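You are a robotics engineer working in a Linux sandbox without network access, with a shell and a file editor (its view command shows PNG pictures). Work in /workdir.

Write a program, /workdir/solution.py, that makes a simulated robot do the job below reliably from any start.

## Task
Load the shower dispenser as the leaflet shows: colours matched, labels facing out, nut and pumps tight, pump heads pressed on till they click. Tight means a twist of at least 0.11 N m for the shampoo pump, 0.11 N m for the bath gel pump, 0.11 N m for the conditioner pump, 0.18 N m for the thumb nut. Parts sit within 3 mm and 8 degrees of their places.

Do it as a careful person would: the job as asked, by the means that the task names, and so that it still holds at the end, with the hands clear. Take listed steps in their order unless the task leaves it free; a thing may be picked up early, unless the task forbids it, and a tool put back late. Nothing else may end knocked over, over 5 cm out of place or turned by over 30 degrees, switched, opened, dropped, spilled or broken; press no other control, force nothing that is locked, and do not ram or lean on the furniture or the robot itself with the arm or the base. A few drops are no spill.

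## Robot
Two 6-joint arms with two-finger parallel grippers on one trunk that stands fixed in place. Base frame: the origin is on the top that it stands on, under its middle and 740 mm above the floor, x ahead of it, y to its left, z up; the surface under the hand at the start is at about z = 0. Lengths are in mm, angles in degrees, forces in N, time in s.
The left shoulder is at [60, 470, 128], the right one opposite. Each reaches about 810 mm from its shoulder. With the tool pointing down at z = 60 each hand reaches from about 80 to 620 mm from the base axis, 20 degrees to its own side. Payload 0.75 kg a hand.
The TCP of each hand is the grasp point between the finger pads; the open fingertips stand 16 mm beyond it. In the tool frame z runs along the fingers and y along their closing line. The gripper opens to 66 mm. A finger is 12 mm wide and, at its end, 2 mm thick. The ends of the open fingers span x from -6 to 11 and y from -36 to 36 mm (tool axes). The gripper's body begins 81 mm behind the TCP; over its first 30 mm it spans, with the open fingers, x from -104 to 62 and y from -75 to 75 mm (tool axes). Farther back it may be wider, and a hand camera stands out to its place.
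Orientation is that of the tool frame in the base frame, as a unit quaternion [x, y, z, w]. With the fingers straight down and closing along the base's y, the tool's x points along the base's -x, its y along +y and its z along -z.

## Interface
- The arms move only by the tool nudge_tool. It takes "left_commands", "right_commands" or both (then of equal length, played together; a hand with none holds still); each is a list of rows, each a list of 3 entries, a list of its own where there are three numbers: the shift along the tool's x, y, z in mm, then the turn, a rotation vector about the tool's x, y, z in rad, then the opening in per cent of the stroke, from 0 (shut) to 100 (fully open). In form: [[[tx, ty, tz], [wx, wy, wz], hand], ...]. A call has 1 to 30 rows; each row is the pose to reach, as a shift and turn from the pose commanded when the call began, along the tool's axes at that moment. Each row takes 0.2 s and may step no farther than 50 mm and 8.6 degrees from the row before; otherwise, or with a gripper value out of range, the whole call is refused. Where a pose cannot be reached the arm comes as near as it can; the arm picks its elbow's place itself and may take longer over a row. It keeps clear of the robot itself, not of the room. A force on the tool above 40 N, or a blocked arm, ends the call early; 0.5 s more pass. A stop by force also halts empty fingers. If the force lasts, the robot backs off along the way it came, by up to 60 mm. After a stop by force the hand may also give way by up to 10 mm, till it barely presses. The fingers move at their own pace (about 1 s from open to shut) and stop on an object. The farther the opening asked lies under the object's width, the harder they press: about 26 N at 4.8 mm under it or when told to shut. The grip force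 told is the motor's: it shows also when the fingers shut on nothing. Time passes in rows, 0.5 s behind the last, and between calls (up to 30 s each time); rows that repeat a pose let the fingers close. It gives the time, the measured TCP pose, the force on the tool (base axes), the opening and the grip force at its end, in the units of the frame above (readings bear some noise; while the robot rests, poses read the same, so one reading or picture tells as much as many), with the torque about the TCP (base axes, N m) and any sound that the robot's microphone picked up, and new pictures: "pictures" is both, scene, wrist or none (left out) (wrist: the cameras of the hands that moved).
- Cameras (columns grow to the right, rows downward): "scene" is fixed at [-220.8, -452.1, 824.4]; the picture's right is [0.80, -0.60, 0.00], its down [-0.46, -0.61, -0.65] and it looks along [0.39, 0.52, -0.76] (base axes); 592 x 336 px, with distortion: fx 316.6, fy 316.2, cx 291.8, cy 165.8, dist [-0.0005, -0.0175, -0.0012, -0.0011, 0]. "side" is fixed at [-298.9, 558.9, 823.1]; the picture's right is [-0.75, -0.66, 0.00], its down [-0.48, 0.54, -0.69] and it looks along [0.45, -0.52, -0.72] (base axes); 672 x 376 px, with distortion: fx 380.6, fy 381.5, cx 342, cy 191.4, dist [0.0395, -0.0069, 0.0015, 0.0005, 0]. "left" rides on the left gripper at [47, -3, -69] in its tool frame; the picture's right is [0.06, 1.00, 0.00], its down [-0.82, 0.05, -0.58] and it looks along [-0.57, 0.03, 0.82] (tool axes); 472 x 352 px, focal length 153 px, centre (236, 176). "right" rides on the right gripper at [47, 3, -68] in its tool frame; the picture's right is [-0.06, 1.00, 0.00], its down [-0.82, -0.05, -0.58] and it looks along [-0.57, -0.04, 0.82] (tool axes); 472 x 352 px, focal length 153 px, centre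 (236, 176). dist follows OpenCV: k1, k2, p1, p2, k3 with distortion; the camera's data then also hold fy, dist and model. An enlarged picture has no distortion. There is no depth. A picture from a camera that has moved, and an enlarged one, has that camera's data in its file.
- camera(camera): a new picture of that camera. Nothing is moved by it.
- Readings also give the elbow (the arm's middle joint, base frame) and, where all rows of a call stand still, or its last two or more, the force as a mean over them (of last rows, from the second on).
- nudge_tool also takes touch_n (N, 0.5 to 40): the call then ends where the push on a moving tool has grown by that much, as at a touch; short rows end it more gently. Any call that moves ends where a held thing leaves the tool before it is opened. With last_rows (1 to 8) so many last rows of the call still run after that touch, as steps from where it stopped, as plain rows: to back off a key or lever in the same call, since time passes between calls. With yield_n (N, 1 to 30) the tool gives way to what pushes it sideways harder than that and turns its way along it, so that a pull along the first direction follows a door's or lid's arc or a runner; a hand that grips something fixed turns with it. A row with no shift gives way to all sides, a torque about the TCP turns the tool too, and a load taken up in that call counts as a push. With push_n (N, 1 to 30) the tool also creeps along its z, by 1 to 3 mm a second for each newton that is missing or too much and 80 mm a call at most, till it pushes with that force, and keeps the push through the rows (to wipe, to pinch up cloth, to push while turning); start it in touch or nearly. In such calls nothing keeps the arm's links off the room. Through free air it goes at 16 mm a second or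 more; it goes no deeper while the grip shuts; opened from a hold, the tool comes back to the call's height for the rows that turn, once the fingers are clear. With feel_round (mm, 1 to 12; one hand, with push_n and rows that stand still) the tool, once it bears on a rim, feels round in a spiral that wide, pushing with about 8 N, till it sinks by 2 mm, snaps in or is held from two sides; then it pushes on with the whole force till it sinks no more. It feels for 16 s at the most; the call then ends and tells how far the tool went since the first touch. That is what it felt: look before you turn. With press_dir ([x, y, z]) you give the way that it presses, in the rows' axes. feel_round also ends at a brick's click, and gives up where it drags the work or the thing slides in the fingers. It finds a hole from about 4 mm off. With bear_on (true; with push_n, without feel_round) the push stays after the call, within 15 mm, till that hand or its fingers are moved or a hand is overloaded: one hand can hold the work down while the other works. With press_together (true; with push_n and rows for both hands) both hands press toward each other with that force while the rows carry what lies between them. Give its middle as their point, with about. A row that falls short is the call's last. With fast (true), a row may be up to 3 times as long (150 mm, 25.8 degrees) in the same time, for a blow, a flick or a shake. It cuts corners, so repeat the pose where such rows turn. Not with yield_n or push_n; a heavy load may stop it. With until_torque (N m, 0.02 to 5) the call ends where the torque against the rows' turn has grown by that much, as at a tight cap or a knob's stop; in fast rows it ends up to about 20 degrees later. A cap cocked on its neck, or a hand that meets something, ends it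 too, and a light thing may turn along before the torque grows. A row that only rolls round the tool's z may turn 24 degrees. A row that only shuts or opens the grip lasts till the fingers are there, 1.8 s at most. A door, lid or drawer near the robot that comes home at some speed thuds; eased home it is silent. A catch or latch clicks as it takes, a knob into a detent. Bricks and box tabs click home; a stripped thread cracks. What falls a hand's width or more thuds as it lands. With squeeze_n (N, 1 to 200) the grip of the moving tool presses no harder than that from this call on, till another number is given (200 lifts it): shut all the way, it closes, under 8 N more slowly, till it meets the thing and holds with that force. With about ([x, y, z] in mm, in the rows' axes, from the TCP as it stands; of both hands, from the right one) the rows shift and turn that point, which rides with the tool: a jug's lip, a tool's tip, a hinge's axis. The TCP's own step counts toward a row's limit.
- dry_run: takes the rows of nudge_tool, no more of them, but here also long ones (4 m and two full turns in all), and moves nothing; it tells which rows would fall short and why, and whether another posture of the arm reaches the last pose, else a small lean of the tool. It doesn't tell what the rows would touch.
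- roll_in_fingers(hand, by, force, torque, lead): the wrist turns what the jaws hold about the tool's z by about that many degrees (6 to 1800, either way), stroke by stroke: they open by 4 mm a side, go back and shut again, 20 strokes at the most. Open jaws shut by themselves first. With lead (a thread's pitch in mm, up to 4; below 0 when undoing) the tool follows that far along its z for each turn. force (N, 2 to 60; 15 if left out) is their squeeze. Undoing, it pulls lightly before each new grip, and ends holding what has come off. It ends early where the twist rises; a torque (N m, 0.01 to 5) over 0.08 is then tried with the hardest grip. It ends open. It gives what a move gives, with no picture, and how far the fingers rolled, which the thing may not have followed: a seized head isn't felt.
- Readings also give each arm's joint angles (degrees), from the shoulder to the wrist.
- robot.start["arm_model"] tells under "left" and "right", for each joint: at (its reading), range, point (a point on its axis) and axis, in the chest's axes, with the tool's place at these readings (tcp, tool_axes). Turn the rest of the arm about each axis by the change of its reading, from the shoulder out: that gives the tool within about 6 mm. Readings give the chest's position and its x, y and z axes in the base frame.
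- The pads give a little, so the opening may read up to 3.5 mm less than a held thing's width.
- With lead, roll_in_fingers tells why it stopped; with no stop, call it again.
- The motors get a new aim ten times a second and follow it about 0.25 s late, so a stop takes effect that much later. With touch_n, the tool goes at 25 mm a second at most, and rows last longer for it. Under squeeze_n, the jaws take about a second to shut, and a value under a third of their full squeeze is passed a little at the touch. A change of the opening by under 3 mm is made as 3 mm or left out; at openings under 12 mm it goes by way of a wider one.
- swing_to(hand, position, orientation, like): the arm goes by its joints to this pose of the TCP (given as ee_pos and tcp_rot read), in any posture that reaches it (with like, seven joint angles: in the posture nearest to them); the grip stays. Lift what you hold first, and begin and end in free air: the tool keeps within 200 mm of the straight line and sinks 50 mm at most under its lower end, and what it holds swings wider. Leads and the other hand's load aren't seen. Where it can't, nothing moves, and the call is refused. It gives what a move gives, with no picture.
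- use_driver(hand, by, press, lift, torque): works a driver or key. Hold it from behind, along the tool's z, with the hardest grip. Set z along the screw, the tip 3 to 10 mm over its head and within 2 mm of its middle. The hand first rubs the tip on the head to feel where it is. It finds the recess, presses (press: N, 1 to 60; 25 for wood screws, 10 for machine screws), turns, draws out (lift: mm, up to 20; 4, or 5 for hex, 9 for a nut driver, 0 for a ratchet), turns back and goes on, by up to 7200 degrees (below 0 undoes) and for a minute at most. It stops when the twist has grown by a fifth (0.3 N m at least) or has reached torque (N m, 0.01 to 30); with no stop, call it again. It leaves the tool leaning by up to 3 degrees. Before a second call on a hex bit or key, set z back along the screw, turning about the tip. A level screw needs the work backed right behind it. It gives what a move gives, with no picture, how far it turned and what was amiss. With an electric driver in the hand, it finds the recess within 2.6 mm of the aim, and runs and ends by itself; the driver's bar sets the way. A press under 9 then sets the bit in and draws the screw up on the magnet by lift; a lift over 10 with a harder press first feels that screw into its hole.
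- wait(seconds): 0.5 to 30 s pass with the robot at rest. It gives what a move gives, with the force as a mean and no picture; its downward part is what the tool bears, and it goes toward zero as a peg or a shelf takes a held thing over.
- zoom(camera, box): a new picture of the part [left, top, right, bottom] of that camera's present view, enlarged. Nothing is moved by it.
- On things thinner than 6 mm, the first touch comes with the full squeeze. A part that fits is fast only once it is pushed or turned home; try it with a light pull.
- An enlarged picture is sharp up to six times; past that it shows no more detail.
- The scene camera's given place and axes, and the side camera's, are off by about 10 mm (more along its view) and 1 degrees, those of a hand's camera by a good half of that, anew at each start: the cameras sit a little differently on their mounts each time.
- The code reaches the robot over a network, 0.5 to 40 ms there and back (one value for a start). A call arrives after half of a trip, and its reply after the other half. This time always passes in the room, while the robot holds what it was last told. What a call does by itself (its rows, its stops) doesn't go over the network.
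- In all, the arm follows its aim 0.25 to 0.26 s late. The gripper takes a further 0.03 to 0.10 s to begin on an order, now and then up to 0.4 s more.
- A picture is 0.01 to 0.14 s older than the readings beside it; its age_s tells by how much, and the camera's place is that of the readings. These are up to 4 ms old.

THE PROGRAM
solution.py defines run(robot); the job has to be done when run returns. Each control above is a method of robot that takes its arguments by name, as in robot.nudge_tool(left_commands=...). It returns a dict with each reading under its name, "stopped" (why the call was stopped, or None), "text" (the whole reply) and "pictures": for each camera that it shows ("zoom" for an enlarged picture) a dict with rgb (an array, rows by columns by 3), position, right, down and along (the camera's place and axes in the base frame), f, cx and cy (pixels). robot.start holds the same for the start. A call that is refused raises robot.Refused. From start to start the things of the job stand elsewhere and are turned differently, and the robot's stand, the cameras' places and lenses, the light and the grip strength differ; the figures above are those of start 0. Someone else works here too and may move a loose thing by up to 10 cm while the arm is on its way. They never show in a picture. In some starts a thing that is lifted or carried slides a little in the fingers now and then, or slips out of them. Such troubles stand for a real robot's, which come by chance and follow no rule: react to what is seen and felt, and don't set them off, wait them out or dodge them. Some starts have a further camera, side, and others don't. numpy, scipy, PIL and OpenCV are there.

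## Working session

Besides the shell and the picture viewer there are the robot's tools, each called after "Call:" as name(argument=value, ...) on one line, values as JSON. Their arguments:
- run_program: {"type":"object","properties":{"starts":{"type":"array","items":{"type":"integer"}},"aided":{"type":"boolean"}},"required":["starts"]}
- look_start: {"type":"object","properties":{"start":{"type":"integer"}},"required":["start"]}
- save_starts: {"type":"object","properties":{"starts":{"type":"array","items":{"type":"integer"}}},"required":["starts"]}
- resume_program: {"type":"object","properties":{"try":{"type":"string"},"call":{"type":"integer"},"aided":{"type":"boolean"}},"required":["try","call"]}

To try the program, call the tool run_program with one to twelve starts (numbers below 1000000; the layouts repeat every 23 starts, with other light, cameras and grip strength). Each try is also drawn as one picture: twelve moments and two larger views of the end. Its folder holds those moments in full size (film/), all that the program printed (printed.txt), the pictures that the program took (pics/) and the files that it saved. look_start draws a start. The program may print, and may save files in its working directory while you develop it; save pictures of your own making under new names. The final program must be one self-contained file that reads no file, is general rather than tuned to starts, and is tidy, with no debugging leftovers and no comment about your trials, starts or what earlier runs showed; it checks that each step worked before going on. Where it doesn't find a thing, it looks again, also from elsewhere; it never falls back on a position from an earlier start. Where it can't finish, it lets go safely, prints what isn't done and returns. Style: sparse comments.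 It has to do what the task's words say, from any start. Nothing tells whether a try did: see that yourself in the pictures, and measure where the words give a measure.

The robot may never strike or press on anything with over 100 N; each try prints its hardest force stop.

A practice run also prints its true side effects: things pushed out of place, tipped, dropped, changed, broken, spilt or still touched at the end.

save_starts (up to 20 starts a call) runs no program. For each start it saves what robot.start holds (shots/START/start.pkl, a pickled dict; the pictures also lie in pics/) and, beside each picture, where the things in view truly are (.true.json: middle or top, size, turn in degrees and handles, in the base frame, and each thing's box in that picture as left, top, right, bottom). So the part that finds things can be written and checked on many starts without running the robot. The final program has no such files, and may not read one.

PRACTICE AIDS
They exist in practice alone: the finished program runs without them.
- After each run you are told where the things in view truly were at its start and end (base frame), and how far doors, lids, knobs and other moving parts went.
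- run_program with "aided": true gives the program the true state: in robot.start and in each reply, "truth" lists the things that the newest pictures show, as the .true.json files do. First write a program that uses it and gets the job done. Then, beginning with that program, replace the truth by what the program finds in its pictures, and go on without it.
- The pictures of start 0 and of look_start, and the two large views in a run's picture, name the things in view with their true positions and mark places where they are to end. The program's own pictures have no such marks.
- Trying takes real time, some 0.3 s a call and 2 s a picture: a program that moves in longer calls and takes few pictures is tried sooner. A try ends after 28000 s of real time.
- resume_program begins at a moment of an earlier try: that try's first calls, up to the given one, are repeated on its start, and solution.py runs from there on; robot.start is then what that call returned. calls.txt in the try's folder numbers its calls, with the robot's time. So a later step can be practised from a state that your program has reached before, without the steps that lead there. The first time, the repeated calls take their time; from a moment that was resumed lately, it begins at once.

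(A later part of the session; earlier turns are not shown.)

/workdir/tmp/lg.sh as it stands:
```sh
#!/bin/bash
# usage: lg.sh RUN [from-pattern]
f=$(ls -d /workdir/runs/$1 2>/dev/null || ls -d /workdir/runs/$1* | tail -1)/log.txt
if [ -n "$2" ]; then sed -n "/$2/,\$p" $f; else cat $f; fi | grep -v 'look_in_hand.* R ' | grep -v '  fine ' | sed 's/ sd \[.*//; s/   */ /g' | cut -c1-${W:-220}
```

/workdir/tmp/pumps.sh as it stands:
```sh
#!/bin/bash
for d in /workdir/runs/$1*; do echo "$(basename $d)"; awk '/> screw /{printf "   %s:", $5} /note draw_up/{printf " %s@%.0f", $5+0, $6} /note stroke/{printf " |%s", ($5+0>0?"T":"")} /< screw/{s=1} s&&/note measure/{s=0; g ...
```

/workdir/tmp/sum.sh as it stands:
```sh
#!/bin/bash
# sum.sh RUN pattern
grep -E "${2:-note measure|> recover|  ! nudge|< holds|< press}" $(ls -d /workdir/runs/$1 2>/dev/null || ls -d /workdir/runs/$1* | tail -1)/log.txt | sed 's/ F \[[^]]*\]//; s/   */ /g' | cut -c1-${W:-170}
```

```bash
cd /workdir; cat src/arm.py src/dev.py
```

```text
from shapes import *


# ---------------------------------------------------------------- arms

UPPER, FORE, HAND, STROKE = np.array([59.55, 0, 300]), 300.0, 199.8, 66.0
LOWEST, HIGHEST = rad([-171, -100, 28, -100, 12, -171]), rad([171, 66, 172, 100, 122, 171])
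FRICTION = rad([0.11, 0.7, 0.48, 0.12, 0.14, 0.17])
GIVE = rad([0.5, 0.25, 0.27, 0.5, 0.47, 0.5]) / 1000
WRIST_STIFFNESS = 0.157  # N m per degree


class Trouble(Exception):
    pass


def down(yaw, tilt=(0, 0)):
    """Fingers down; tilt is a turn about the tool's x and y."""
    return rz(yaw) @ ry(np.pi) @ rot([tilt[0], tilt[1], 0])


class Arm:
    """Joint readings plus their offsets are q; aim is what the motors were last told."""

    def __init__(self, robot, name):
        self.robot, self.name = robot, name
        self.side = 1 if name == 'left' else -1
        self.shoulder = np.array([60.0, 470.0 * self.side, 128.0])
        s = self.side
        self.mount = self.given_mount = pose([46.6, -3.0 * s, -68.6], Rotation.from_matrix(
            [[0.0597 * s, -0.8165, -0.5743], [0.9982, 0.0488 * s, 0.0345 * s], [0, -0.5752, 0.818]]).as_matrix())
        self.offset, self.grip, self.lost, self.allowed = np.zeros(6), 100.0, True, {}
        self.held, self.grasp, self.hold, self.turn, self.drift, self.heard = None, None, pose(), pose(), pose(), ''
        self.table, self.lens = (0.07, 0.19, 4.9), Picture(robot.start['pictures'][name])
        self.read(robot.start)
        self.aim = self.motors.copy()

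    def chain(self, q):
        s = -self.side
        R1 = rz(s * q[0])
        R2, R3 = R1 @ ry(q[1]), R1 @ ry(q[1] + q[2])
        R4 = R3 @ rz(s * q[3])
        R6 = R4 @ ry(q[4]) @ rz(s * q[5])
        elbow = self.shoulder + R2 @ UPPER
        wrist = elbow + R3[:, 2] * FORE
        axes = np.array([[0, 0, s], R1[:, 1], R1[:, 1], s * R3[:, 2], R4[:, 1], s * R6[:, 2]])
        return pose(wrist + R6[:, 2] * HAND, R6), axes, np.array([self.shoulder] * 2 + [elbow] + [wrist] * 3)

    def fk(self, q):
        return self.chain(q)[0]

    def jacobian(self, q, point=(0, 0, 0)):
        T, axes, pivots = self.chain(q)
        return np.vstack([np.cross(axes, apply(T, point) - pivots).T, axes.T])

    def ik(self, T):
        s, w = -self.side, T[:3, 3] - T[:3, 2] * HAND - self.shoulder
        a, r, upper, kink = np.arctan2(w[1], w[0]), norm(w[:2]), norm(UPPER), np.arctan2(UPPER[0], UPPER[2])
        bend = np.arccos(np.clip((w @ w - upper ** 2 - FORE ** 2) / (2 * upper * FORE), -1, 1))
        q2 = np.arctan2(r, w[2]) - np.arctan2(FORE * np.sin(bend), upper + FORE * np.cos(bend)) - kink
        M = (rz(a) @ ry(q2 + bend + kink)).T @ T[:3, :3]
        return np.array([s * a, q2, bend + kink, s * np.arctan2(M[1, 2], M[0, 2]),
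                         np.arccos(np.clip(M[2, 2], -1, 1)), s * np.arctan2(M[2, 1], -M[2, 0])])

    def slack(self, T):
        """Degrees by which the joints stay within their working range at this pose."""
        q = self.ik(T)
        return deg(min((q - LOWEST).min(), (HIGHEST - q).min()))

    def sag(self, q):
        T, axes, pivots = self.chain(q)
        levers = np.cross(pivots[3] + 110 * T[:3, 2] - pivots, [0, 0, -1.0])
        return (levers * axes).sum(1) * rad([0, 1.95, 1.55, 3.0, 2.0, 0]) / 1000

    def read(self, reply):
        n = self.name
        q = rad(np.delete(reply[n + '_joint angles'], 2))
        miss = gap(pose(reply[n + '_ee_pos'], Rotation.from_quat(reply[n + '_tcp_rot']).as_matrix()), self.fk(q))
        J, w = self.jacobian(q), 1 / np.square([0.06] * 3 + [rad(0.05)] * 3)
        self.motors = q + np.linalg.solve((J.T * w) @ J + np.eye(6) / rad(0.04) ** 2, (J.T * w) @ miss)
        self.opening, self.squeeze, self.reply = reply[n + '_opening'], reply[n + '_gripper_force'], reply
        self.heard += str(reply.get('heard') or '')

    @property
    def q(self):
        return self.motors + self.offset

    @property
    def T(self):
        return self.fk(self.q)

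    def strain(self):
        """How far each joint is held off its rest."""
        return self.motors - self.sag(self.motors) - self.aim

    def rows(self, aims):
        start = inv(self.fk(self.aim))
        return {self.name + '_commands': [[D[:3, 3].round(3).tolist(), rotvec(D[:3, :3]).round(6).tolist(), self.grip]
                                          for D in (start @ self.fk(q) for q in aims)]}

    def send(self, aims, grip=None, **options):
        """Play motor aims, one a row. A stop leaves the true aim unknown."""
        self.grip = self.grip if grip is None else float(np.clip(grip, 0, 100))
        for k in range(0, len(aims), 30):
            self.read(self.robot.nudge_tool(**self.rows(aims[k:k + 30]), **options))
            self.aim = np.array(aims[k:k + 30][-1])
            if self.reply['stopped'] or 'out of reach' in self.reply['text']:
                self.lose_aim()
                return False
        return True

    def rehearse(self, path):
        """What the robot, which keeps clear of its own body, says to these postures."""
        return self.robot.dry_run(**self.rows([q - self.offset - self.sag(q) for q in path[::-1 - len(path) // 30][::-1]]))['text']

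    def reaches(self, T):
        """Whether the hand can come down to this pose, by way of a swing close to the shoulder."""
        key = (T.round(2) + 0.0).tobytes()
        if key not in self.allowed:
            hubs = [self.unpolar(np.r_[v[0], 280, 470, v[3], 0, 0]) for v in (self.polar(self.T), self.polar(T))]
            stops = [self.T, *hubs, self.raised(T, 260)]
            path = [q for A, B in zip(stops, stops[1:]) for q in self.arc(B, A)]
            self.allowed[key] = 'posture' not in self.rehearse(path + [self.ik(shifted(T, rz(self.bearing(T[:3, 3])) @ [-2, 0, -4]))])
        return self.allowed[key]

    def must(self, went):
        if not went:
            raise Trouble(f"the {self.name} arm was stopped: {self.reply['stopped'] or 'out of reach'}")

    def set_opening(self, opening):
        return self.send([self.aim], 100 * opening / STROKE)

    def lose_aim(self):
        self.aim, self.lost = self.motors - self.sag(self.motors), True

    def confirm_aim(self):
        """In free air: give the motors their aim as an absolute pose, since the rows only add up."""
        T = self.fk(self.aim)
        try:
            self.read(self.robot.swing_to(hand=self.name, position=T[:3, 3].round(2).tolist(), like=np.insert(deg(self.aim), 2, 0).tolist(),
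                                          orientation=Rotation.from_matrix(T[:3, :3]).as_quat().round(6).tolist()))
            self.lost = False
        except self.robot.Refused:
            self.lost = True

    def reset_aim(self):
        if self.lost:
            self.lose_aim()
            self.confirm_aim()

    def rows_to(self, start, aim, step):
        A, B = self.fk(start), self.fk(aim)
        n = max(1, int(np.ceil(norm(B[:3, 3] - A[:3, 3]) / step)), int(np.ceil(deg(norm(rotvec(A[:3, :3].T @ B[:3, :3]))) / 8.2)))
        return [start + (aim - start) * (k + 1) / n for k in range(n)]

    def follow(self, path, step=40.0, grip=None, **options):
        """Go through joint postures that lie close together, leading each joint by its friction."""
        aims, last, lead = [self.aim], self.q, -self.strain()
        for q in path:
            lead = np.clip(lead + 2 * (q - last), -FRICTION, FRICTION)
            aims += self.rows_to(aims[-1], q - self.offset - self.sag(q) + lead, step + 8)
            last = q
        return self.send(aims[1:], grip, **options)

    def line(self, goal, step=40.0, start=None):
        """Postures along the straight way to a pose."""
        A = self.T if start is None else start
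        d = gap(goal, A)
        n = max(1, int(np.ceil(norm(d[:3]) / step)), int(np.ceil(deg(norm(d[3:])) / 7)))
        return [self.ik(pose(A[:3, 3] + d[:3] * k / n, rot(d[3:] * k / n) @ A[:3, :3])) for k in range(1, n + 1)]

    def move(self, goal, step=40.0, grip=None, **options):
        return self.follow(self.line(goal, step), step, grip, **options)

    def polar(self, T):
        """Bearing, radius and height of the wrist, then the tool's yaw against that bearing and its tilt."""
        w = T[:3, 3] - T[:3, 2] * HAND - self.shoulder
        bearing = np.arctan2(w[1], w[0])
        x, y, z, s = Rotation.from_matrix(down(bearing).T @ T[:3, :3]).as_quat(canonical=True)
        yaw = -2 * np.arctan2(z, s)
        return np.array([bearing, norm(w[:2]), w[2], yaw, *rotvec(down(bearing + yaw).T @ T[:3, :3])[:2]])

    def unpolar(self, v):
        R = down(v[0] + v[3], v[4:])
        return pose(self.shoulder + rz(v[0]) @ [v[1], 0, v[2]] + R[:, 2] * HAND, R)

    def arc(self, goal, start=None, step=42.0):
        """Postures along a sweep round the shoulder."""
        a, b = self.polar(self.T if start is None else start), self.polar(goal)
        T = [self.unpolar(v) for v in np.linspace(a, b, 7)]
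        d = np.array([gap(A, B) for A, B in zip(T, T[1:])])
        n = max(1, int(np.ceil(6 * max(norm(d[:, :3], axis=1).max() / step, deg(norm(d[:, 3:], axis=1).max()) / 7.5))))
        return [self.ik(self.unpolar(v)) for v in np.linspace(a, b, n + 1)[1:]]

    def bearing(self, p):
        return np.arctan2(p[1] - self.shoulder[1], p[0] - self.shoulder[0])

    def above(self, T, rise):
        """The pose lifted; close to the arm's foot it also has to move outward."""
        outward = 0.3 * (norm(T[:2, 3] - self.shoulder[:2]) < 150)
        return shifted(T, rise * rz(self.bearing(T[:3, 3])) @ [outward, 0, 1])

    def raised(self, T, z):
        """The pose lifted to at least that height, and drawn in as far as it must be to reach it."""
        T = shifted(T, [0, 0, max(0, z - T[2, 3])])
        for _ in range(30):
            if self.ik(T)[2] > LOWEST[2]:
                break
            T = shifted(T, rz(self.bearing(T[:3, 3])) @ [-8, 0, 0])
        return T

    def lean_on(self, q, force, point=(0, 0, 0)):
        """The motors' aim that pushes with this force (base axes) at posture q."""
        torque = self.jacobian(q, point)[:3].T @ force
        return q - self.offset - self.sag(q) + GIVE * torque + FRICTION * np.tanh(torque / 300)

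    def push(self, q, force):
        """Bear on what is gripped at posture q; the last joint stays."""
        return self.send([np.r_[self.lean_on(q, force)[:5], self.aim[5]]])

    def rest_at(self, T):
        """Aim the motors, without any lead, at the place and axis of this pose; the last joint stays."""
        q = self.ik(T)
        return self.send(self.rows_to(self.aim, np.r_[(q - self.offset - self.sag(q))[:5], self.aim[5]], 10))

    def roll(self, angle, step=22.0, **options):
        """Turn the last joint alone to this angle; clockwise from above counts up."""
        aim = np.r_[self.aim[:5], -self.side * rad(angle)]
        return self.send(np.linspace(self.aim, aim, 2 + int(deg(abs(aim - self.aim)[5]) / step))[1:], **options)

    @property
    def rolled(self):
        return -self.side * deg(self.motors[5])

    @property
    def twist(self):
        return self.side * deg(self.strain()[5]) * WRIST_STIFFNESS

    def miss(self, goal, point=(0, 0, 0)):
        return gap(goal @ pose(point), self.T @ pose(point))

    def correct(self, goal, point=(0, 0, 0), scale=(0.3, 0.8, 0.7), rows=1):
        """One fine step; scale is the error that counts sideways, in height and in angle."""
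        J, e = self.jacobian(self.q, point), self.miss(goal, point)
        w = 1 / np.square([scale[0], scale[0], scale[1]] + [rad(scale[2])] * 3)
        strain, best = self.strain(), None
        for use in np.ndindex(2, 2, 2, 2, 2, 2):
            k = np.flatnonzero(use)
            dq = np.zeros(6)
            dq[k] = np.linalg.solve((J[:, k].T * w) @ J[:, k] + 1e-6 * np.eye(len(k)), (J[:, k].T * w) @ e)
            scatter = rad(0.07) + 0.12 * np.maximum(FRICTION + np.sign(dq) * strain, 0)
            cost = w @ (e - J @ dq) ** 2 + w @ (J[:, k] ** 2 @ scatter[k] ** 2)
            if best is None or cost < best[0]:
                best = cost, dq
        dq = self.want = best[1]
        lead = np.where(dq == 0, np.clip(-strain, -0.6 * FRICTION, 0.6 * FRICTION),
                        np.sign(dq) * np.clip(-strain * np.sign(dq), 0.9 * FRICTION, 2.2 * FRICTION))
        aim = self.motors + dq - self.sag(self.motors + dq) + lead
        return self.send([self.aim + (aim - self.aim) * (k + 1) / rows for k in range(rows)])

    def settle(self, goal, point=(0, 0, 0), side=0.6, height=1.0, angle=1.2, tries=8):
        """Correct till the pose is reached; what bars the way down is not pushed against."""
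        above = 0
        for _ in range(tries):
            if above > 2 and -self.miss(goal, point)[2] > 0.75 * above:
                goal = shifted(goal, [0, 0, 0.5 - self.miss(goal, point)[2]])
            e = self.miss(goal, point)
            if norm(e[:2]) < side and abs(e[2]) < height and deg(norm(e[3:])) < angle:
                return True
            above = -e[2]
            if not self.correct(goal, point, (side, height, angle), 1 + int(norm(e[:3]) / 15 + deg(norm(e[3:])) / 5)):
                break
        return False

    def snap(self, P=None, pad=6):
        """A picture of this hand's camera, enlarged round the points if there are any."""
        if P is None:
            return self.picture(self.robot.camera(camera=self.name)['pictures'][self.name])
        self.lens.T, size = self.T @ self.mount, np.array([self.lens.w, self.lens.h])
        uv = np.clip(self.lens.project(P), 0, size)
        half = np.clip((np.ptp(uv, axis=0) / 2 + pad) / size, 1 / 12, 0.5).max() * size
        middle = np.clip((uv.min(0) + uv.max(0)) / 2, half, size - half)
        box = np.clip([middle - half, middle + half], 0, size).ravel().round(2).tolist()
        return self.picture(self.robot.zoom(camera=self.name, box=box)['pictures']['zoom'])

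    def picture(self, data):
        pic = Picture(data, self.table)
        pic.arm, pic.motors, pic.opening = self, self.ik(pic.T @ inv(self.given_mount)), self.opening
        return self.place_picture(pic)

    def place_picture(self, pic):
        """Set the camera's place by the corrected joints and mount."""
        pic.tool = self.fk(pic.motors + self.offset)
        pic.T, pic.fingers = pic.tool @ self.mount, Thing(finger_shape(pic.opening), pic.tool, 'black')
        return pic
import sys,os,time,pickle,json,traceback
import job,cell,find,calib,vis
from job import *
from devvis import draw
np.set_printoptions(suppress=True,linewidth=220,precision=2)
class Proxy:
    def __init__(s,robot,n=0): s._r=robot; s.start=robot.start; s.Refused=robot.Refused; s.n=n; s.t=0; s.truth={}; s.spent=0; s.calls=[]
    def __getattr__(s,n):
        f=getattr(s._r,n)
        def g(**k):
            s.n+=1; t0=time.time(); r=f(**k); s.spent+=time.time()-t0; s.t=r.get('time_s',s.t)
            for t in r.get('truth') or []: s.truth[t['name']]=t
            txt=r.get('text',''); s.calls.append((s.n,n,k,{a:b for a,b in r.items() if a not in('pictures','truth')}))
            extra=[l for l in txt.split('\n') if l and not l.startswith(('left','right','time','chest','picture','Picture'))]
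            if n not in('zoom','camera') and (r.get('stopped') or (n!='dry_run' and 'out of reach' in txt) or 'sound' in txt or 'heard' in txt): log('  !',n,str(r.get('stopped'))[:90],[e for e in extra if not e.startswith('stopped')])
            return r
        return g
LOG=None; ROBOT=None; DEPTH=[0]; NP=[0]; SAVE=True; CK=True
def log(*a):
    global LOG
    if LOG is None: LOG=open('log.txt','w')
    print('%4d %5.1f'%(ROBOT.n,ROBOT.t)+'  '*DEPTH[0],*a,file=LOG,flush=True)
def G(g): return '[%s | %s]'%(' '.join('%.1f'%v for v in g[:3]),' '.join('%.1f'%v for v in deg(g[3:])))
_fit=vis.fit
def tfit(things,pics,cov,pivot=None,others=(),rough=False,width=None):
    f=_fit(things,pics,cov,pivot,others,rough,width); NP[0]+=1; who=sys._getframe(1).f_code.co_name; who=sys._getframe(2).f_code.co_name if who=='refit' else who
    log('fit#%d'%NP[0],who,things[0].tint,'R' if rough else '','%.2f n%d'%(f.share,f.count),G(f.x),'sd',G(np.sqrt(np.diag(f.cov))))
    if SAVE:
        os.makedirs('fits',exist_ok=True)
        cv2.imwrite('fits/%03d.jpg'%NP[0],np.hstack([draw(p,[t.at(f.move@t.T) for t in things],others,1) for p in pics]),[1,88])
        if SAVE>1: pickle.dump(([(t.T,t.tint,t.shape) for t in things],[(np.uint8(p.rgb),p.T,p.f,p.centre,p.table) for p in pics],cov,pivot,[(o.T,o.tint,o.shape) for o in others],rough,f.x),open('fits/%03d.pkl'%NP[0],'wb'))
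    return f
for m in(job,cell,find,calib,vis): m.fit=tfit
def show(x):
    if isinstance(x,(Part,Arm)): return x.name
    if isinstance(x,np.ndarray): return 'T(%s y%.0f l%.0f)'%(x[:3,3].round(1),deg(heading(x)),lean(x)) if x.shape==(4,4) else G(x) if x.shape==(6,) else str(x) if x.size<8 else '..'
    if isinstance(x,SimpleNamespace): return '{'+', '.join(show(v) for v in list(vars(x).values())[:4])+'}'
    if isinstance(x,(tuple,list)): return '('+', '.join(show(v) for v in x[:4])+')'
    return '%.1f'%x if isinstance(x,float) else str(x)[:90] if isinstance(x,(str,int,bool,np.bool_,type(None),Exception)) else '..'
def trace(cls,name,after=None,head=True):
    f=getattr(cls,name)
    def g(self,*a,**k):
        if head: log('>',name,*map(show,a))
        DEPTH[0]+=head
        try: r=f(self,*a,**k)
        finally: DEPTH[0]-=head
        if after: log('<',name,after(self,r,*a,**k))
        return r
    setattr(cls,name,g)
SKIP='use route things nearest gaps stance seat tour base go look visit spot see_base park steps note mate dispenser label_signs plan regrip view locate room height screw_grip bear on_table free_spots stroke surroundings close_ups searches'.split()
for c in(Cell,Job):
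    for n in list(vars(c)):
        if callable(vars(c)[n]) and not n.startswith('_') and n not in SKIP: trace(c,n,(lambda s,r,*a,**k:show(r)) if n in('plan_to_seat','slide_in','press','draw_up','screw','relay','make_out','lay_down') else None,n not in('home','look_in_hand','plan_to_seat'))
trace(Job,'home',lambda s,r,arm,*a,**k:'miss '+G(arm.miss(r,arm.hold[:3,3]))+' hold '+show(arm.hold)+' op %.1f'%arm.opening,False)
trace(Cell,'spot',lambda s,r,p,*a,**k:p.name+' '+show(p.T),False)
trace(Cell,'go',lambda s,r,arm,goal,*a,**k:arm.name+' '+show(goal)+' q%s'%deg(arm.q).round(),False)
trace(Arm,'settle',lambda s,r,goal,point=(0,0,0),*a,**k:str(r)+' '+G(s.miss(goal,point)),False)
trace(Arm,'set_opening',lambda s,r,o:'%.1f -> %.1f %.0fN'%(o,s.opening,s.squeeze),False)
_correct=Arm.correct
def correct(s,goal,point=(0,0,0),*a,**k):
    e,q0,s0,a0=s.miss(goal,point),s.motors.copy(),s.strain(),s.aim.copy(); r=_correct(s,goal,point,*a,**k)
    if FINELOG: log('   fine',G(e),'want',deg(s.want),'got',deg(s.motors-q0),'s0',deg(s0),'s1',deg(s.strain()))
    return r
Arm.correct=correct; FINELOG=True
def truth(j,*names):
    j.robot.camera(camera='scene')
    for n,t in j.robot.truth.items():
        if any(k in n for k in names): log('TRUTH',n,t['centre'],'yaw',t['yaw']+90,'tilt',t['tilt'],t['foot_top_z'],{k:v for k,v in t.items() if k not in('name','centre','yaw','tilt','foot_top_z','box','size')})
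def note(j,part,*a):
    arm=j.active
    t=[t for n,t in j.robot.truth.items() if part and n.endswith(part.name)]
    log('note',sys._getframe(1).f_code.co_name,*[np.round(np.asarray(x,float),2) for x in a],'tq',arm.reply[arm.name+'_torque'][2],'tw %.2f'%arm.twist,'F',arm.reply[arm.name+'_ft_force'],*(t and (t[0]['centre'],t[0]['foot_top_z'],t[0]['yaw']+90,t[0]['tilt'])))
Job.note=note
def attach(j,robot):
    j.robot=robot
    for a in j.arms: a.robot=robot
def checkpoint(j,name):
    r=j.robot; attach(j,None)
    for p in j.shots+[q for x in j.parts.values() for q in x.shots]: p.masks={}
    for v in j.calib.views: v[0].masks={}
    try: pickle.dump((j,r.n),open(f'ck_{name}.pkl','wb'))
    finally: attach(j,r)
    log('== checkpoint',name,'call',r.n)
def begin(robot,resume=None,at=None):
    global ROBOT
    if resume:
        j,n=pickle.load(open(resume,'rb')); ROBOT=Proxy(robot,n); attach(j,ROBOT)
        for p in j.parts.values(): p.kind=KINDS[p.sort]; p.shape=p.kind.whole; p.tried=getattr(p,'tried',[])
        if at: ROBOT.n=at
        for a in j.arms: a.read(robot.start)
        return j
    ROBOT=Proxy(robot); return Job(ROBOT)

def main(robot,resume=None,at=None,only=None):
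    t0=time.time(); j=begin(robot,resume,at); out='ok'
    try:
        if not resume: j.survey(); j.order=j.steps(); j.done=[]; CK and checkpoint(j,'survey')
        for p in j.order:
            if p in j.done or (only and p.sort not in only): continue
            try: j.do(p)
            except Trouble as e:
                log('== FAILED',p.name,e); print('FAILED',p.name)
                if p.sort in('bottle','yoke'): raise
                if p.sort=='pump': j.done.append(j.parts['head',p.tint])
                j.withdraw(); continue
            j.done.append(p); log('== done',p.name); CK and checkpoint(j,p.sort+'_'+p.tint)
        j.park(j.active)
    except Exception: log(traceback.format_exc()); out=traceback.format_exc()[-200:]
    pickle.dump(j.robot.calls,open('calls.pkl','wb'))
    print(out,'real',round(time.time()-t0),'in calls',round(j.robot.spent),time.strftime('%H:%M:%S',time.gmtime(t0)))


DROPS={}
_send=Arm.send
def send(s,aims,grip=None,**k):
    left=DROPS.get(s.held.name) if s.held else None
    if left and s.grip==0 and grip is None:
        if left[0]>=len(aims): left[0]-=len(aims)
        else:
            n=left.pop(0); aims=list(aims[:n+3])[:30]; aims+= [aims[-1]]*max(0,n+3-len(aims)); rows=s.rows(aims)
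            for r in rows[s.name+'_commands'][n:]: r[2]=min(100,(s.opening+6)/.66)
            s.read(s.robot.nudge_tool(**rows)); s.aim=np.array(aims[-1]); _send(s,[s.aim]*2,0); s.lose_aim()
            s.reply['stopped']='injected drop'; log('!! drop',s.held.name,show(s.T@s.hold)); return False
    return _send(s,aims,grip,**k)
Arm.send=send
def true_of(j,part):
    n={'bottle':f'square {part.name}','pump':part.name,'head':part.name.replace('head','pump head'),'yoke':'locking yoke','nut':'thumb nut'}[part.sort]
    t=j.robot.truth.get(n); return t and dict(c=t['centre'],tilt=t['tilt'],yaw=t['yaw']+90,z=t['foot_top_z'])
MID={'bottle':[0,0,63],'pump':[0,0,-33.3],'head':[-10.6,0,10.5],'yoke':[22,0,2.5],'nut':[0,0,7.5]}
def strip(p): return dict(rgb=np.uint8(p.rgb),T=p.T,f=p.f,centre=p.centre,table=p.table,tool=p.tool,opening=p.opening)
_patches=cell.patches; NS=[0]; JOB=[None,None]
_sur=Cell.surroundings
def sur(j,part): JOB[:]=j,part; return _sur(j,part)
Cell.surroundings=sur
def patches_(thing,pics,grid,*a):
    j,part=JOB; NS[0]+=1; os.makedirs('sets',exist_ok=True)
    pickle.dump(dict(key=(part.sort,part.tint),pics=[strip(p) for p in pics],low=grid[0,0],high=grid[-1,-1],step=grid[0,1,2]-grid[0,0,2],base=j.calib.base,truth=true_of(j,part),
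        parts={k:p.T for k,p in j.parts.items() if p is not part},fixed=[t.T for t in j.fixed]),open('sets/%03d.pkl'%NS[0],'wb'))
    out=list(itertools.islice(_patches(thing,pics,grid,*a),3)); log('patches #%d'%NS[0],part.name,np.round(out).tolist(),'truth',true_of(j,part)); return iter(out)
cell.patches=patches_
trace(Cell,'make_out',lambda s,r,p,*m:'%s mid %s truth %s'%(show(p.T),r and apply(p.T,MID[p.sort]).round(),true_of(s,p)),False)
```

```bash
cd /workdir; tmp/pumps.sh 045; W=200 tmp/sum.sh 045_start4 '==|  ! |> recover|> bring|> relay|> lay_down|< relay|< lay_down|Trouble|Lost|note make_out' | head -120
```

```text
045_start10
045_start4
   nut: | | | | | | | 0@26 1@27 2@25 |T  h=0.09
   bath: | | | 0@118 1@129 2@130 |T  h=0.81
   conditioner: | | | 0@99 1@130 2@131 3@128 4@129 |T  h=0.52
 91 67.0 == checkpoint survey call 91
 91 67.0 > bring conditioner bottle
 123 95.0 > recover conditioner bottle the left arm was stopped: injected drop
 126 98.4 > bring conditioner bottle
 151 120.0 note make_out 0.68 84.71 [198.04 180.24 20.57] -0.55 tq -0.01 tw -0.07 [143.0, 204.0, 26.0] [0.0, 53.0] -21.0 85
 151 120.0 note make_out 0.89 83.95 [198.15 179.96 19.84] -1.2 tq -0.01 tw -0.07 [143.0, 204.0, 26.0] [0.0, 53.0] -21.0 85
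 151 120.0 note make_out 0.94 84.3 [198.08 179.99 20.06] -0.87 tq -0.01 tw -0.07 [143.0, 204.0, 26.0] [0.0, 53.0] -21.0 85
 151 120.0 note make_out 0.95 84.34 [198.2 179.96 20.12] -0.96 tq -0.01 tw -0.07 [143.0, 204.0, 26.0] [0.0, 53.0] -21.0 85
 151 120.0 note make_out 0.95 84.0 [198.02 179.97 19.81] -1.04 tq -0.01 tw -0.07 [143.0, 204.0, 26.0] [0.0, 53.0] -21.0 85
 151 120.0 note make_out 0.63 84.18 [197.35 180.35 19.81] -3.07 tq -0.01 tw -0.07 [143.0, 204.0, 26.0] [0.0, 53.0] -21.0 85
 156 133.5 > relay conditioner bottle
 186 158.0 < relay True
 247 196.1 == done conditioner bottle
 247 196.1 == checkpoint bottle_pink call 247
 247 196.1 > bring bath gel bottle
 306 233.8 == done bath gel bottle
 306 233.8 == checkpoint bottle_orange call 306
 306 233.8 > bring shampoo bottle
 358 267.3 == done shampoo bottle
 358 267.3 == checkpoint bottle_green call 358
 358 267.3 > bring yoke
 415 307.3 == done yoke
 415 307.3 == checkpoint yoke_black call 415
 415 307.3 > bring nut
 442 333.3 ! nudge_tool None ['heard: thud']
 443 334.7 > recover nut the right arm was stopped: injected drop
 446 337.6 > bring nut
 473 370.9 note make_out 0.49 174.05 [ 84.73 -86.93 19.46] 3.2 tq 0.01 tw 0.00 [87.0, -86.0, 8.0] [0.0, 15.0] 41.0 0
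 473 370.9 note make_out 0.45 145.95 [ 79.23 -89.94 17.7 ] -2.02 tq 0.01 tw 0.00 [87.0, -86.0, 8.0] [0.0, 15.0] 41.0 0
 473 370.9 note make_out 0.88 3.48 [ 85.43 -88.14 0.28] -0.15 tq 0.01 tw 0.00 [87.0, -86.0, 8.0] [0.0, 15.0] 41.0 0
 473 370.9 note make_out 0.88 2.57 [ 85.23 -88. 0.27] -0.04 tq 0.01 tw 0.00 [87.0, -86.0, 8.0] [0.0, 15.0] 41.0 0
 473 370.9 note make_out 0.48 145.43 [ 83.21 -93.34 18.57] -1.15 tq 0.01 tw 0.00 [87.0, -86.0, 8.0] [0.0, 15.0] 41.0 0
 473 370.9 note make_out 0.47 142.58 [ 80.13 -83.99 14.94] -4.9 tq 0.01 tw 0.00 [87.0, -86.0, 8.0] [0.0, 15.0] 41.0 0
 661 550.2 == done nut
 661 550.2 == checkpoint nut_brass call 661
 661 550.2 > bring shampoo pump
 682 566.9 ! nudge_tool None ['heard: thud']
 683 568.2 > recover shampoo pump the right arm was stopped: injected drop
 686 571.4 > bring shampoo pump
 711 592.7 note make_out 0.89 84.37 [ 266.97 -200.47 15.39] -0.06 tq 0.04 tw -0.04 [262.0, -231.0, 11.0] [-19.0, 41.0] 62.0 83
 711 592.7 note make_out 0.41 95.83 [ 271.28 -184.09 18.09] 0.86 tq 0.04 tw -0.04 [262.0, -231.0, 11.0] [-19.0, 41.0] 62.0 83
 711 592.7 note make_out 0.42 72.76 [ 266.51 -201.08 17.86] -14.82 tq 0.04 tw -0.04 [262.0, -231.0, 11.0] [-19.0, 41.0] 62.0 83
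 711 592.7 note make_out 0.2 126.54 [ 273.7 -185.87 24.13] 0.21 tq 0.04 tw -0.04 [262.0, -231.0, 11.0] [-19.0, 41.0] 62.0 83
 711 592.7 note make_out 0.29 77.83 [ 269.88 -184.08 13.4 ] -10.57 tq 0.04 tw -0.04 [262.0, -231.0, 11.0] [-19.0, 41.0] 62.0 83
 711 592.7 note make_out 0.35 95.11 [ 270.48 -183.14 18.11] 1.08 tq 0.04 tw -0.04 [262.0, -231.0, 11.0] [-19.0, 41.0] 62.0 83
 743 614.4 > recover shampoo pump there is no free way
 756 624.7 > bring shampoo pump
 786 645.5 > recover shampoo pump there is no free way
 800 656.4 > bring shampoo pump
 832 678.5 > recover shampoo pump there is no free way
 847 690.5 > bring shampoo pump
 859 697.1 > relay shampoo pump
 859 697.1 < relay False
 859 697.1 > lay_down shampoo pump
 859 697.1 < lay_down False
 865 697.1 > recover shampoo pump no hand can bring the shampoo pump to its place
 867 700.8 > bring shampoo pump
 881 702.6 > relay shampoo pump
 881 702.6 < relay False
 881 702.6 > lay_down shampoo pump
 881 702.6 < lay_down False
 900 720.5 > recover shampoo pump there is no free way
 912 730.1 > bring shampoo pump
 933 736.7 > relay shampoo pump
 933 736.7 < relay False
 933 736.7 > lay_down shampoo pump
 933 736.7 < lay_down False
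 952 755.1 > recover shampoo pump there is no free way
 966 766.0 > bring shampoo pump
 980 772.6 > relay shampoo pump
 980 772.6 < relay False
 980 772.6 > lay_down shampoo pump
 980 772.6 < lay_down False
 997 788.8 == FAILED shampoo pump the shampoo pump could not be fitted
 997 788.8 > recover shampoo pump None
1015 806.0 > bring bath gel pump
1038 822.3 ! nudge_tool None ['heard: thud, thud']
1039 823.6 > recover bath gel pump the right arm was stopped: injected drop
1042 826.8 > bring bath gel pump
1067 845.5 note make_out 0.84 140.04 [350.12 -75.67 30.62] 1.3 tq -0.03 tw -0.03 [374.0, -71.0, 55.0] [-9.0, 118.0] 14.0 140
1067 845.5 note make_out 0.19 87.27 [333.08 -81.1 31.01] 15.49 tq -0.03 tw -0.03 [374.0, -71.0, 55.0] [-9.0, 118.0] 14.0 140
1067 845.5 note make_out 0.78 134.65 [349.87 -75.65 30.65] 3.38 tq -0.03 tw -0.03 [374.0, -71.0, 55.0] [-9.0, 118.0] 14.0 140
1067 845.5 note make_out 0.23 63.2 [343.29 -86.75 22.78] -25.56 tq -0.03 tw -0.03 [374.0, -71.0, 55.0] [-9.0, 118.0] 14.0 140
1067 845.5 note make_out 0.34 127.92 [344.5 -71.04 29.07] 4.53 tq -0.03 tw -0.03 [374.0, -71.0, 55.0] [-9.0, 118.0] 14.0 140
1067 845.5 note make_out 0.22 83.0 [335.8 -75.26 26.31] 10.9 tq -0.03 tw -0.03 [374.0, -71.0, 55.0] [-9.0, 118.0] 14.0 140
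1072 849.9 > relay bath gel pump
1072 849.9 < relay False
1072 849.9 > lay_down bath gel pump
1125 894.5 note make_out 0.9 83.44 [ 23.49 -236.4 12.28] -3.17 tq -0.01 tw 0.02 [25.0, -203.0, 11.0] [-17.0, 38.0] 89.0 83
1125 894.5 note make_out 0.41 90.17 [ 23.05 -253. 16.38] 0.69 tq -0.01 tw 0.02 [25.0, -203.0, 11.0] [-17.0, 38.0] 89.0 83
1125 894.5 note make_out 0.26 56.61 [ 29.39 -250.64 8.91] -49.45 tq -0.01 tw 0.02 [25.0, -203.0, 11.0] [-17.0, 38.0] 89.0 83
1125 894.5 note make_out 0.33 107.03 [ 24.33 -234.91 18.48] -1.29 tq -0.01 tw 0.02 [25.0, -203.0, 11.0] [-17.0, 38.0] 89.0 83
1125 894.5 note make_out 0.32 119.98 [ 20.71 -239.51 20.2 ] -1.53 tq -0.01 tw 0.02 [25.0, -203.0, 11.0] [-17.0, 38.0] 89.0 83
1125 894.5 note make_out 0.36 118.61 [ 24.08 -251.92 13.77] -7.78 tq -0.01 tw 0.02 [25.0, -203.0, 11.0] [-17.0, 38.0] 89.0 83
1125 894.5 < lay_down True
1315 1051.1 == done bath gel pump
1315 1051.1 == checkpoint pump_orange call 1315
1315 1051.1 > bring conditioner pump
1340 1070.0 > recover conditioner pump the right arm was stopped: injected drop
1343 1073.2 > bring conditioner pump
1368 1092.9 note make_out 0.77 0.93 [ 214.89 -319.69 115.07] 12.74 tq -0.02 tw -0.02 [221.0, -320.0, 79.0] [10.0, 148.0] 5.0 0
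1368 1092.9 note make_out 0.47 179.23 [ 215.43 -319.31 129.82] 94.08 tq -0.02 tw -0.02 [221.0, -320.0, 79.0] [10.0, 148.0] 5.0 0
1368 1092.9 note make_out 0.3 119.24 [ 210.27 -325.42 126.94] 105.29 tq -0.02 tw -0.02 [221.0, -320.0, 79.0] [10.0, 148.0] 5.0 0
1368 1092.9 note make_out 0.38 57.97 [ 220.65 -314.48 117.68] 61.33 tq -0.02 tw -0.02 [221.0, -320.0, 79.0] [10.0, 148.0] 5.0 0
1368 1092.9 note make_out 0.33 46.38 [ 219.94 -322.36 118.93] 46.57 tq -0.02 tw -0.02 [221.0, -320.0, 79.0] [10.0, 148.0] 5.0 0
1368 1092.9 note make_out 0.26 111.69 [ 224.05 -320.62 126.95] 106.41 tq -0.02 tw -0.02 [221.0, -320.0, 79.0] [10.0, 148.0] 5.0 0
1547 1241.0 == done conditioner pump
1547 1241.0 == checkpoint pump_pink call 1547
1547 1241.0 > bring bath gel head
1573 1246.8 > relay bath gel head
1596 1263.0 ! nudge_tool None ['heard: thud']
1597 1264.5 > recover bath gel head the right arm was stopped: injected drop
1600 1267.5 > bring bath gel head
1625 1290.3 note make_out 0.94 179.34 [ -70.96 -243.83 17.46] -3.66 tq -0.02 tw 0.01
1625 1290.3 note make_out 0.67 7.77 [ -73.25 -243.7 -13.34] -14.63 tq -0.02 tw 0.01
1625 1290.3 note make_out 0.45 81.36 [ -62.78 -235.32 4.73] -5.79 tq -0.02 tw 0.01
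1625 1290.3 note make_out 0.43 69.93 [ -63.58 -235.48 4.3 ] -4.64 tq -0.02 tw 0.01
1625 1290.3 note make_out 0.94 179.36 [ -70.98 -243.83 17.47] -3.65 tq -0.02 tw 0.01
1625 1290.3 note make_out 0.44 72.03 [ -82.48 -246.74 5.94] -7.69 tq -0.02 tw 0.01
1630 1303.1 > relay bath gel head
```

```bash
cd /workdir; W=190 tmp/lg.sh 045_start4 'recover shampoo pump the right' | grep -v 'fit#' | head -90
```

```text
 683 568.2 > recover shampoo pump the right arm was stopped: injected drop
 684 569.0 < set_opening 0.0 -> 0.0 19N
 685 570.3 < set_opening 43.0 -> 43.2 0N
 686 571.4 > load shampoo pump
 686 571.4 > bring shampoo pump
 690 574.4 < go right T([ 271.2 -109.3 272.3] y-120 l180) q[ 60. 14. 64. 0. 102. -0.]
 694 577.0 < go right T([ 156.4 -120.2 256.2] y-157 l165) q[ 82. -5. 92. -13. 85. 59.]
 698 580.3 < go right T([ 319.1 -212.5 256.2] y-83 l165) q[ 38. -4. 91. 13. 86. -59.]
 699 580.3 patches #5 shampoo pump [[267.0, -192.0, 22.0], [263.0, -192.0, 63.0]] truth {'c': [262.0, -231.0, 11.0], 'tilt': 83, 'yaw': 62.0, 'z': [-19.0, 41.0]}
 702 584.7 < go right T([ 352.9 -243.6 133.3] y-117 l165) q[ 34. -3. 114. 9. 57. -33.]
 706 588.7 < go right T([ 218.9 -189.6 150.9] y164 l150) q[ 79. -5. 116. -31. 74. 105.]
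 710 592.7 < go right T([ 295.2 -156.5 154.4] y-127 l180) q[53. 8. 95. 0. 78. -0.]
 711 592.7 > make_out shampoo pump [ 267.06 -191.67 22.1 ] (.., .., ..)
 711 592.7 patches #6 shampoo pump [[270.0, -192.0, 19.0], [257.0, -191.0, 52.0]] truth {'c': [262.0, -231.0, 11.0], 'tilt': 83, 'yaw': 62.0, 'z': [-19.0, 41.0]}
 711 592.7 note make_out 0.89 84.37 [ 266.97 -200.47 15.39] -0.06 tq 0.04 tw -0.04 F [-4.4, -6.1, -2.0] [262.0, -231.0, 11.0] [-19.0, 41.0] 62.0 83
 711 592.7 note make_out 0.41 95.83 [ 271.28 -184.09 18.09] 0.86 tq 0.04 tw -0.04 F [-4.4, -6.1, -2.0] [262.0, -231.0, 11.0] [-19.0, 41.0] 62.0 83
 711 592.7 note make_out 0.42 72.76 [ 266.51 -201.08 17.86] -14.82 tq 0.04 tw -0.04 F [-4.4, -6.1, -2.0] [262.0, -231.0, 11.0] [-19.0, 41.0] 62.0 83
 711 592.7 note make_out 0.2 126.54 [ 273.7 -185.87 24.13] 0.21 tq 0.04 tw -0.04 F [-4.4, -6.1, -2.0] [262.0, -231.0, 11.0] [-19.0, 41.0] 62.0 83
 711 592.7 note make_out 0.29 77.83 [ 269.88 -184.08 13.4 ] -10.57 tq 0.04 tw -0.04 F [-4.4, -6.1, -2.0] [262.0, -231.0, 11.0] [-19.0, 41.0] 62.0 83
 711 592.7 note make_out 0.35 95.11 [ 270.48 -183.14 18.11] 1.08 tq 0.04 tw -0.04 F [-4.4, -6.1, -2.0] [262.0, -231.0, 11.0] [-19.0, 41.0] 62.0 83
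 711 592.7 < make_out True
 711 592.7 < make_out T([ 267. -200.5 15.4] y75 l84) mid [ 258. -232. 12.] truth {'c': [262.0, -231.0, 11.0], 'tilt': 83, 'yaw': 62.0, 'z': [-19.0, 41.0]}
 711 592.7 > inspect shampoo pump
 714 597.0 < go right T([ 303.6 -130.4 141.2] y-125 l180) q[55. 13. 90. -0. 77. -0.]
 725 597.0 < plan_to_seat {20.2, right, {T([-8.4 0. 14.4] y-0 l130), 31, 9, T([0. 0. 0.] y0 l0)}, T([156.2 9.4 118.4] y150 l0)}
 725 597.0 > take right shampoo pump {T([-8.4 0. 14.4] y-0 l130), 31, 9, T([0. 0. 0.] y0 l0)}
 728 605.0 < go right T([ 270.2 -186.9 67.7] y77 l147) q[ 58. 27. 91. -7. 95. 163.]
 730 605.8 < settle True [-1.2 -0.4 -1.4 | -0.2 0.2 0.2]
 733 607.6 < settle True [0.7 0.8 1.4 | -0.1 -0.2 -0.2]
 740 612.1 < settle False [-0.2 -0.7 -0.2 | 0.3 -0.3 0.2]
 741 613.2 < set_opening 0.0 -> 30.0 24N
 743 614.4 > recover shampoo pump there is no free way
 744 615.3 < set_opening 0.0 -> 30.0 24N
 745 616.5 > set_down right T([ 266.3 -200.7 17.7] y98 l82)
 748 618.1 < go right T([ 270.4 -188. 67.6] y77 l147) q[ 57. 27. 90. -6. 96. 162.]
 751 619.7 < settle True [0.1 0.3 1.7 | 0.0 -0.1 0.1]
 752 621.0 < settle True [0.0 0.7 1.0 | 0.2 -0.1 0.1]
 753 621.9 > let_go right
 755 623.6 < set_opening 39.0 -> 39.0 0N
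 756 624.7 > load shampoo pump
 756 624.7 > bring shampoo pump
 756 624.7 > inspect shampoo pump
 759 631.4 < go right T([ 302.8 -130.8 144.7] y-125 l180) q[54. 13. 90. -0. 78. -0.]
 772 631.4 < plan_to_seat {23.6, right, {T([-8.7 -2.3 12.9] y15 l120), 31, 9, T([0. 0. 0.] y0 l0)}, T([156.2 9.4 118.4] y15 l0)}
 772 631.4 > take right shampoo pump {T([-8.7 -2.3 12.9] y15 l120), 31, 9, T([0. 0. 0.] y0 l0)}
 775 639.1 < go right T([ 265.6 -187.8 66.6] y79 l154) q[ 56. 22. 96. -4. 88. 160.]
 777 639.9 < settle True [0.8 1.3 1.5 | 0.3 -0.0 -0.0]
 779 640.9 < settle True [0.6 1.2 0.6 | 0.1 -0.1 0.1]
 783 643.3 < settle True [-0.0 -0.4 -0.0 | 0.2 -0.3 -0.0]
 784 644.4 < set_opening 0.0 -> 29.7 24N
 786 645.5 > recover shampoo pump there is no free way
 787 646.5 < set_opening 0.0 -> 29.7 24N
 788 647.6 > set_down right T([ 261.9 -200.8 16.9] y8 l85)
 791 649.3 < go right T([ 265.4 -188.9 66.5] y78 l154) q[ 57. 22. 96. -5. 88. 161.]
 793 650.1 < settle True [0.1 -0.3 0.9 | 0.1 0.1 -0.1]
 796 652.7 < settle True [0.1 -0.2 1.7 | -0.1 0.1 -0.1]
 797 653.6 > let_go right
 799 655.3 < set_opening 39.0 -> 39.6 0N
 800 656.4 > load shampoo pump
 800 656.4 > bring shampoo pump
 800 656.4 > inspect shampoo pump
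 803 663.0 < go right T([ 297.3 -130.2 142.2] y-125 l180) q[55. 12. 91. 0. 77. -0.]
 816 663.0 < plan_to_seat {26.9, right, {T([-7.8 -4.5 12.9] y30 l120), 31, 9, T([0. 0. 0.] y0 l0)}, T([156.2 9.4 118.4] y-0 l0)}
 816 663.0 > take right shampoo pump {T([-7.8 -4.5 12.9] y30 l120), 31, 9, T([0. 0. 0.] y0 l0)}
 819 670.7 < go right T([ 265.1 -187.4 66.3] y81 l153) q[ 55. 23. 95. -2. 89. 157.]
 822 672.2 < settle True [0.9 0.8 2.4 | 0.1 0.1 0.1]
 825 674.0 < settle True [0.7 0.6 2.4 | 0.0 0.1 0.0]
 829 676.3 < settle True [0.1 -0.7 0.7 | -0.2 0.1 0.1]
 830 677.4 < set_opening 0.0 -> 30.0 24N
 832 678.5 > recover shampoo pump there is no free way
 833 679.5 < set_opening 0.0 -> 30.0 24N
 834 680.6 > set_down right T([ 260.7 -199.9 17.2] y-2 l85)
 837 682.3 < go right T([ 264.8 -188.1 66.6] y80 l154) q[ 55. 22. 95. -3. 89. 158.]
 841 684.6 < settle True [-0.1 -0.4 1.6 | -0.2 0.1 0.2]
 843 686.6 < settle True [-0.2 0.4 1.2 | -0.1 -0.1 0.0]
 844 687.5 > let_go right
 846 689.4 < set_opening 39.0 -> 39.0 0N
 847 690.5 > load shampoo pump
 847 690.5 > bring shampoo pump
 847 690.5 > inspect shampoo pump
 850 697.1 < go right T([ 296. -129.1 142.5] y-124 l180) q[55. 12. 91. -0. 77. -0.]
 859 697.1 < plan_to_seat None
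 859 697.1 > relay shampoo pump
 859 697.1 < relay False
 859 697.1 > lay_down shampoo pump
 859 697.1 < lay_down False
 865 697.1 < plan_to_seat None
 865 697.1 > recover shampoo pump no hand can bring the shampoo pump to its place
 866 699.5 < set_opening 66.0 -> 66.0 0N
 867 700.8 > load shampoo pump
```

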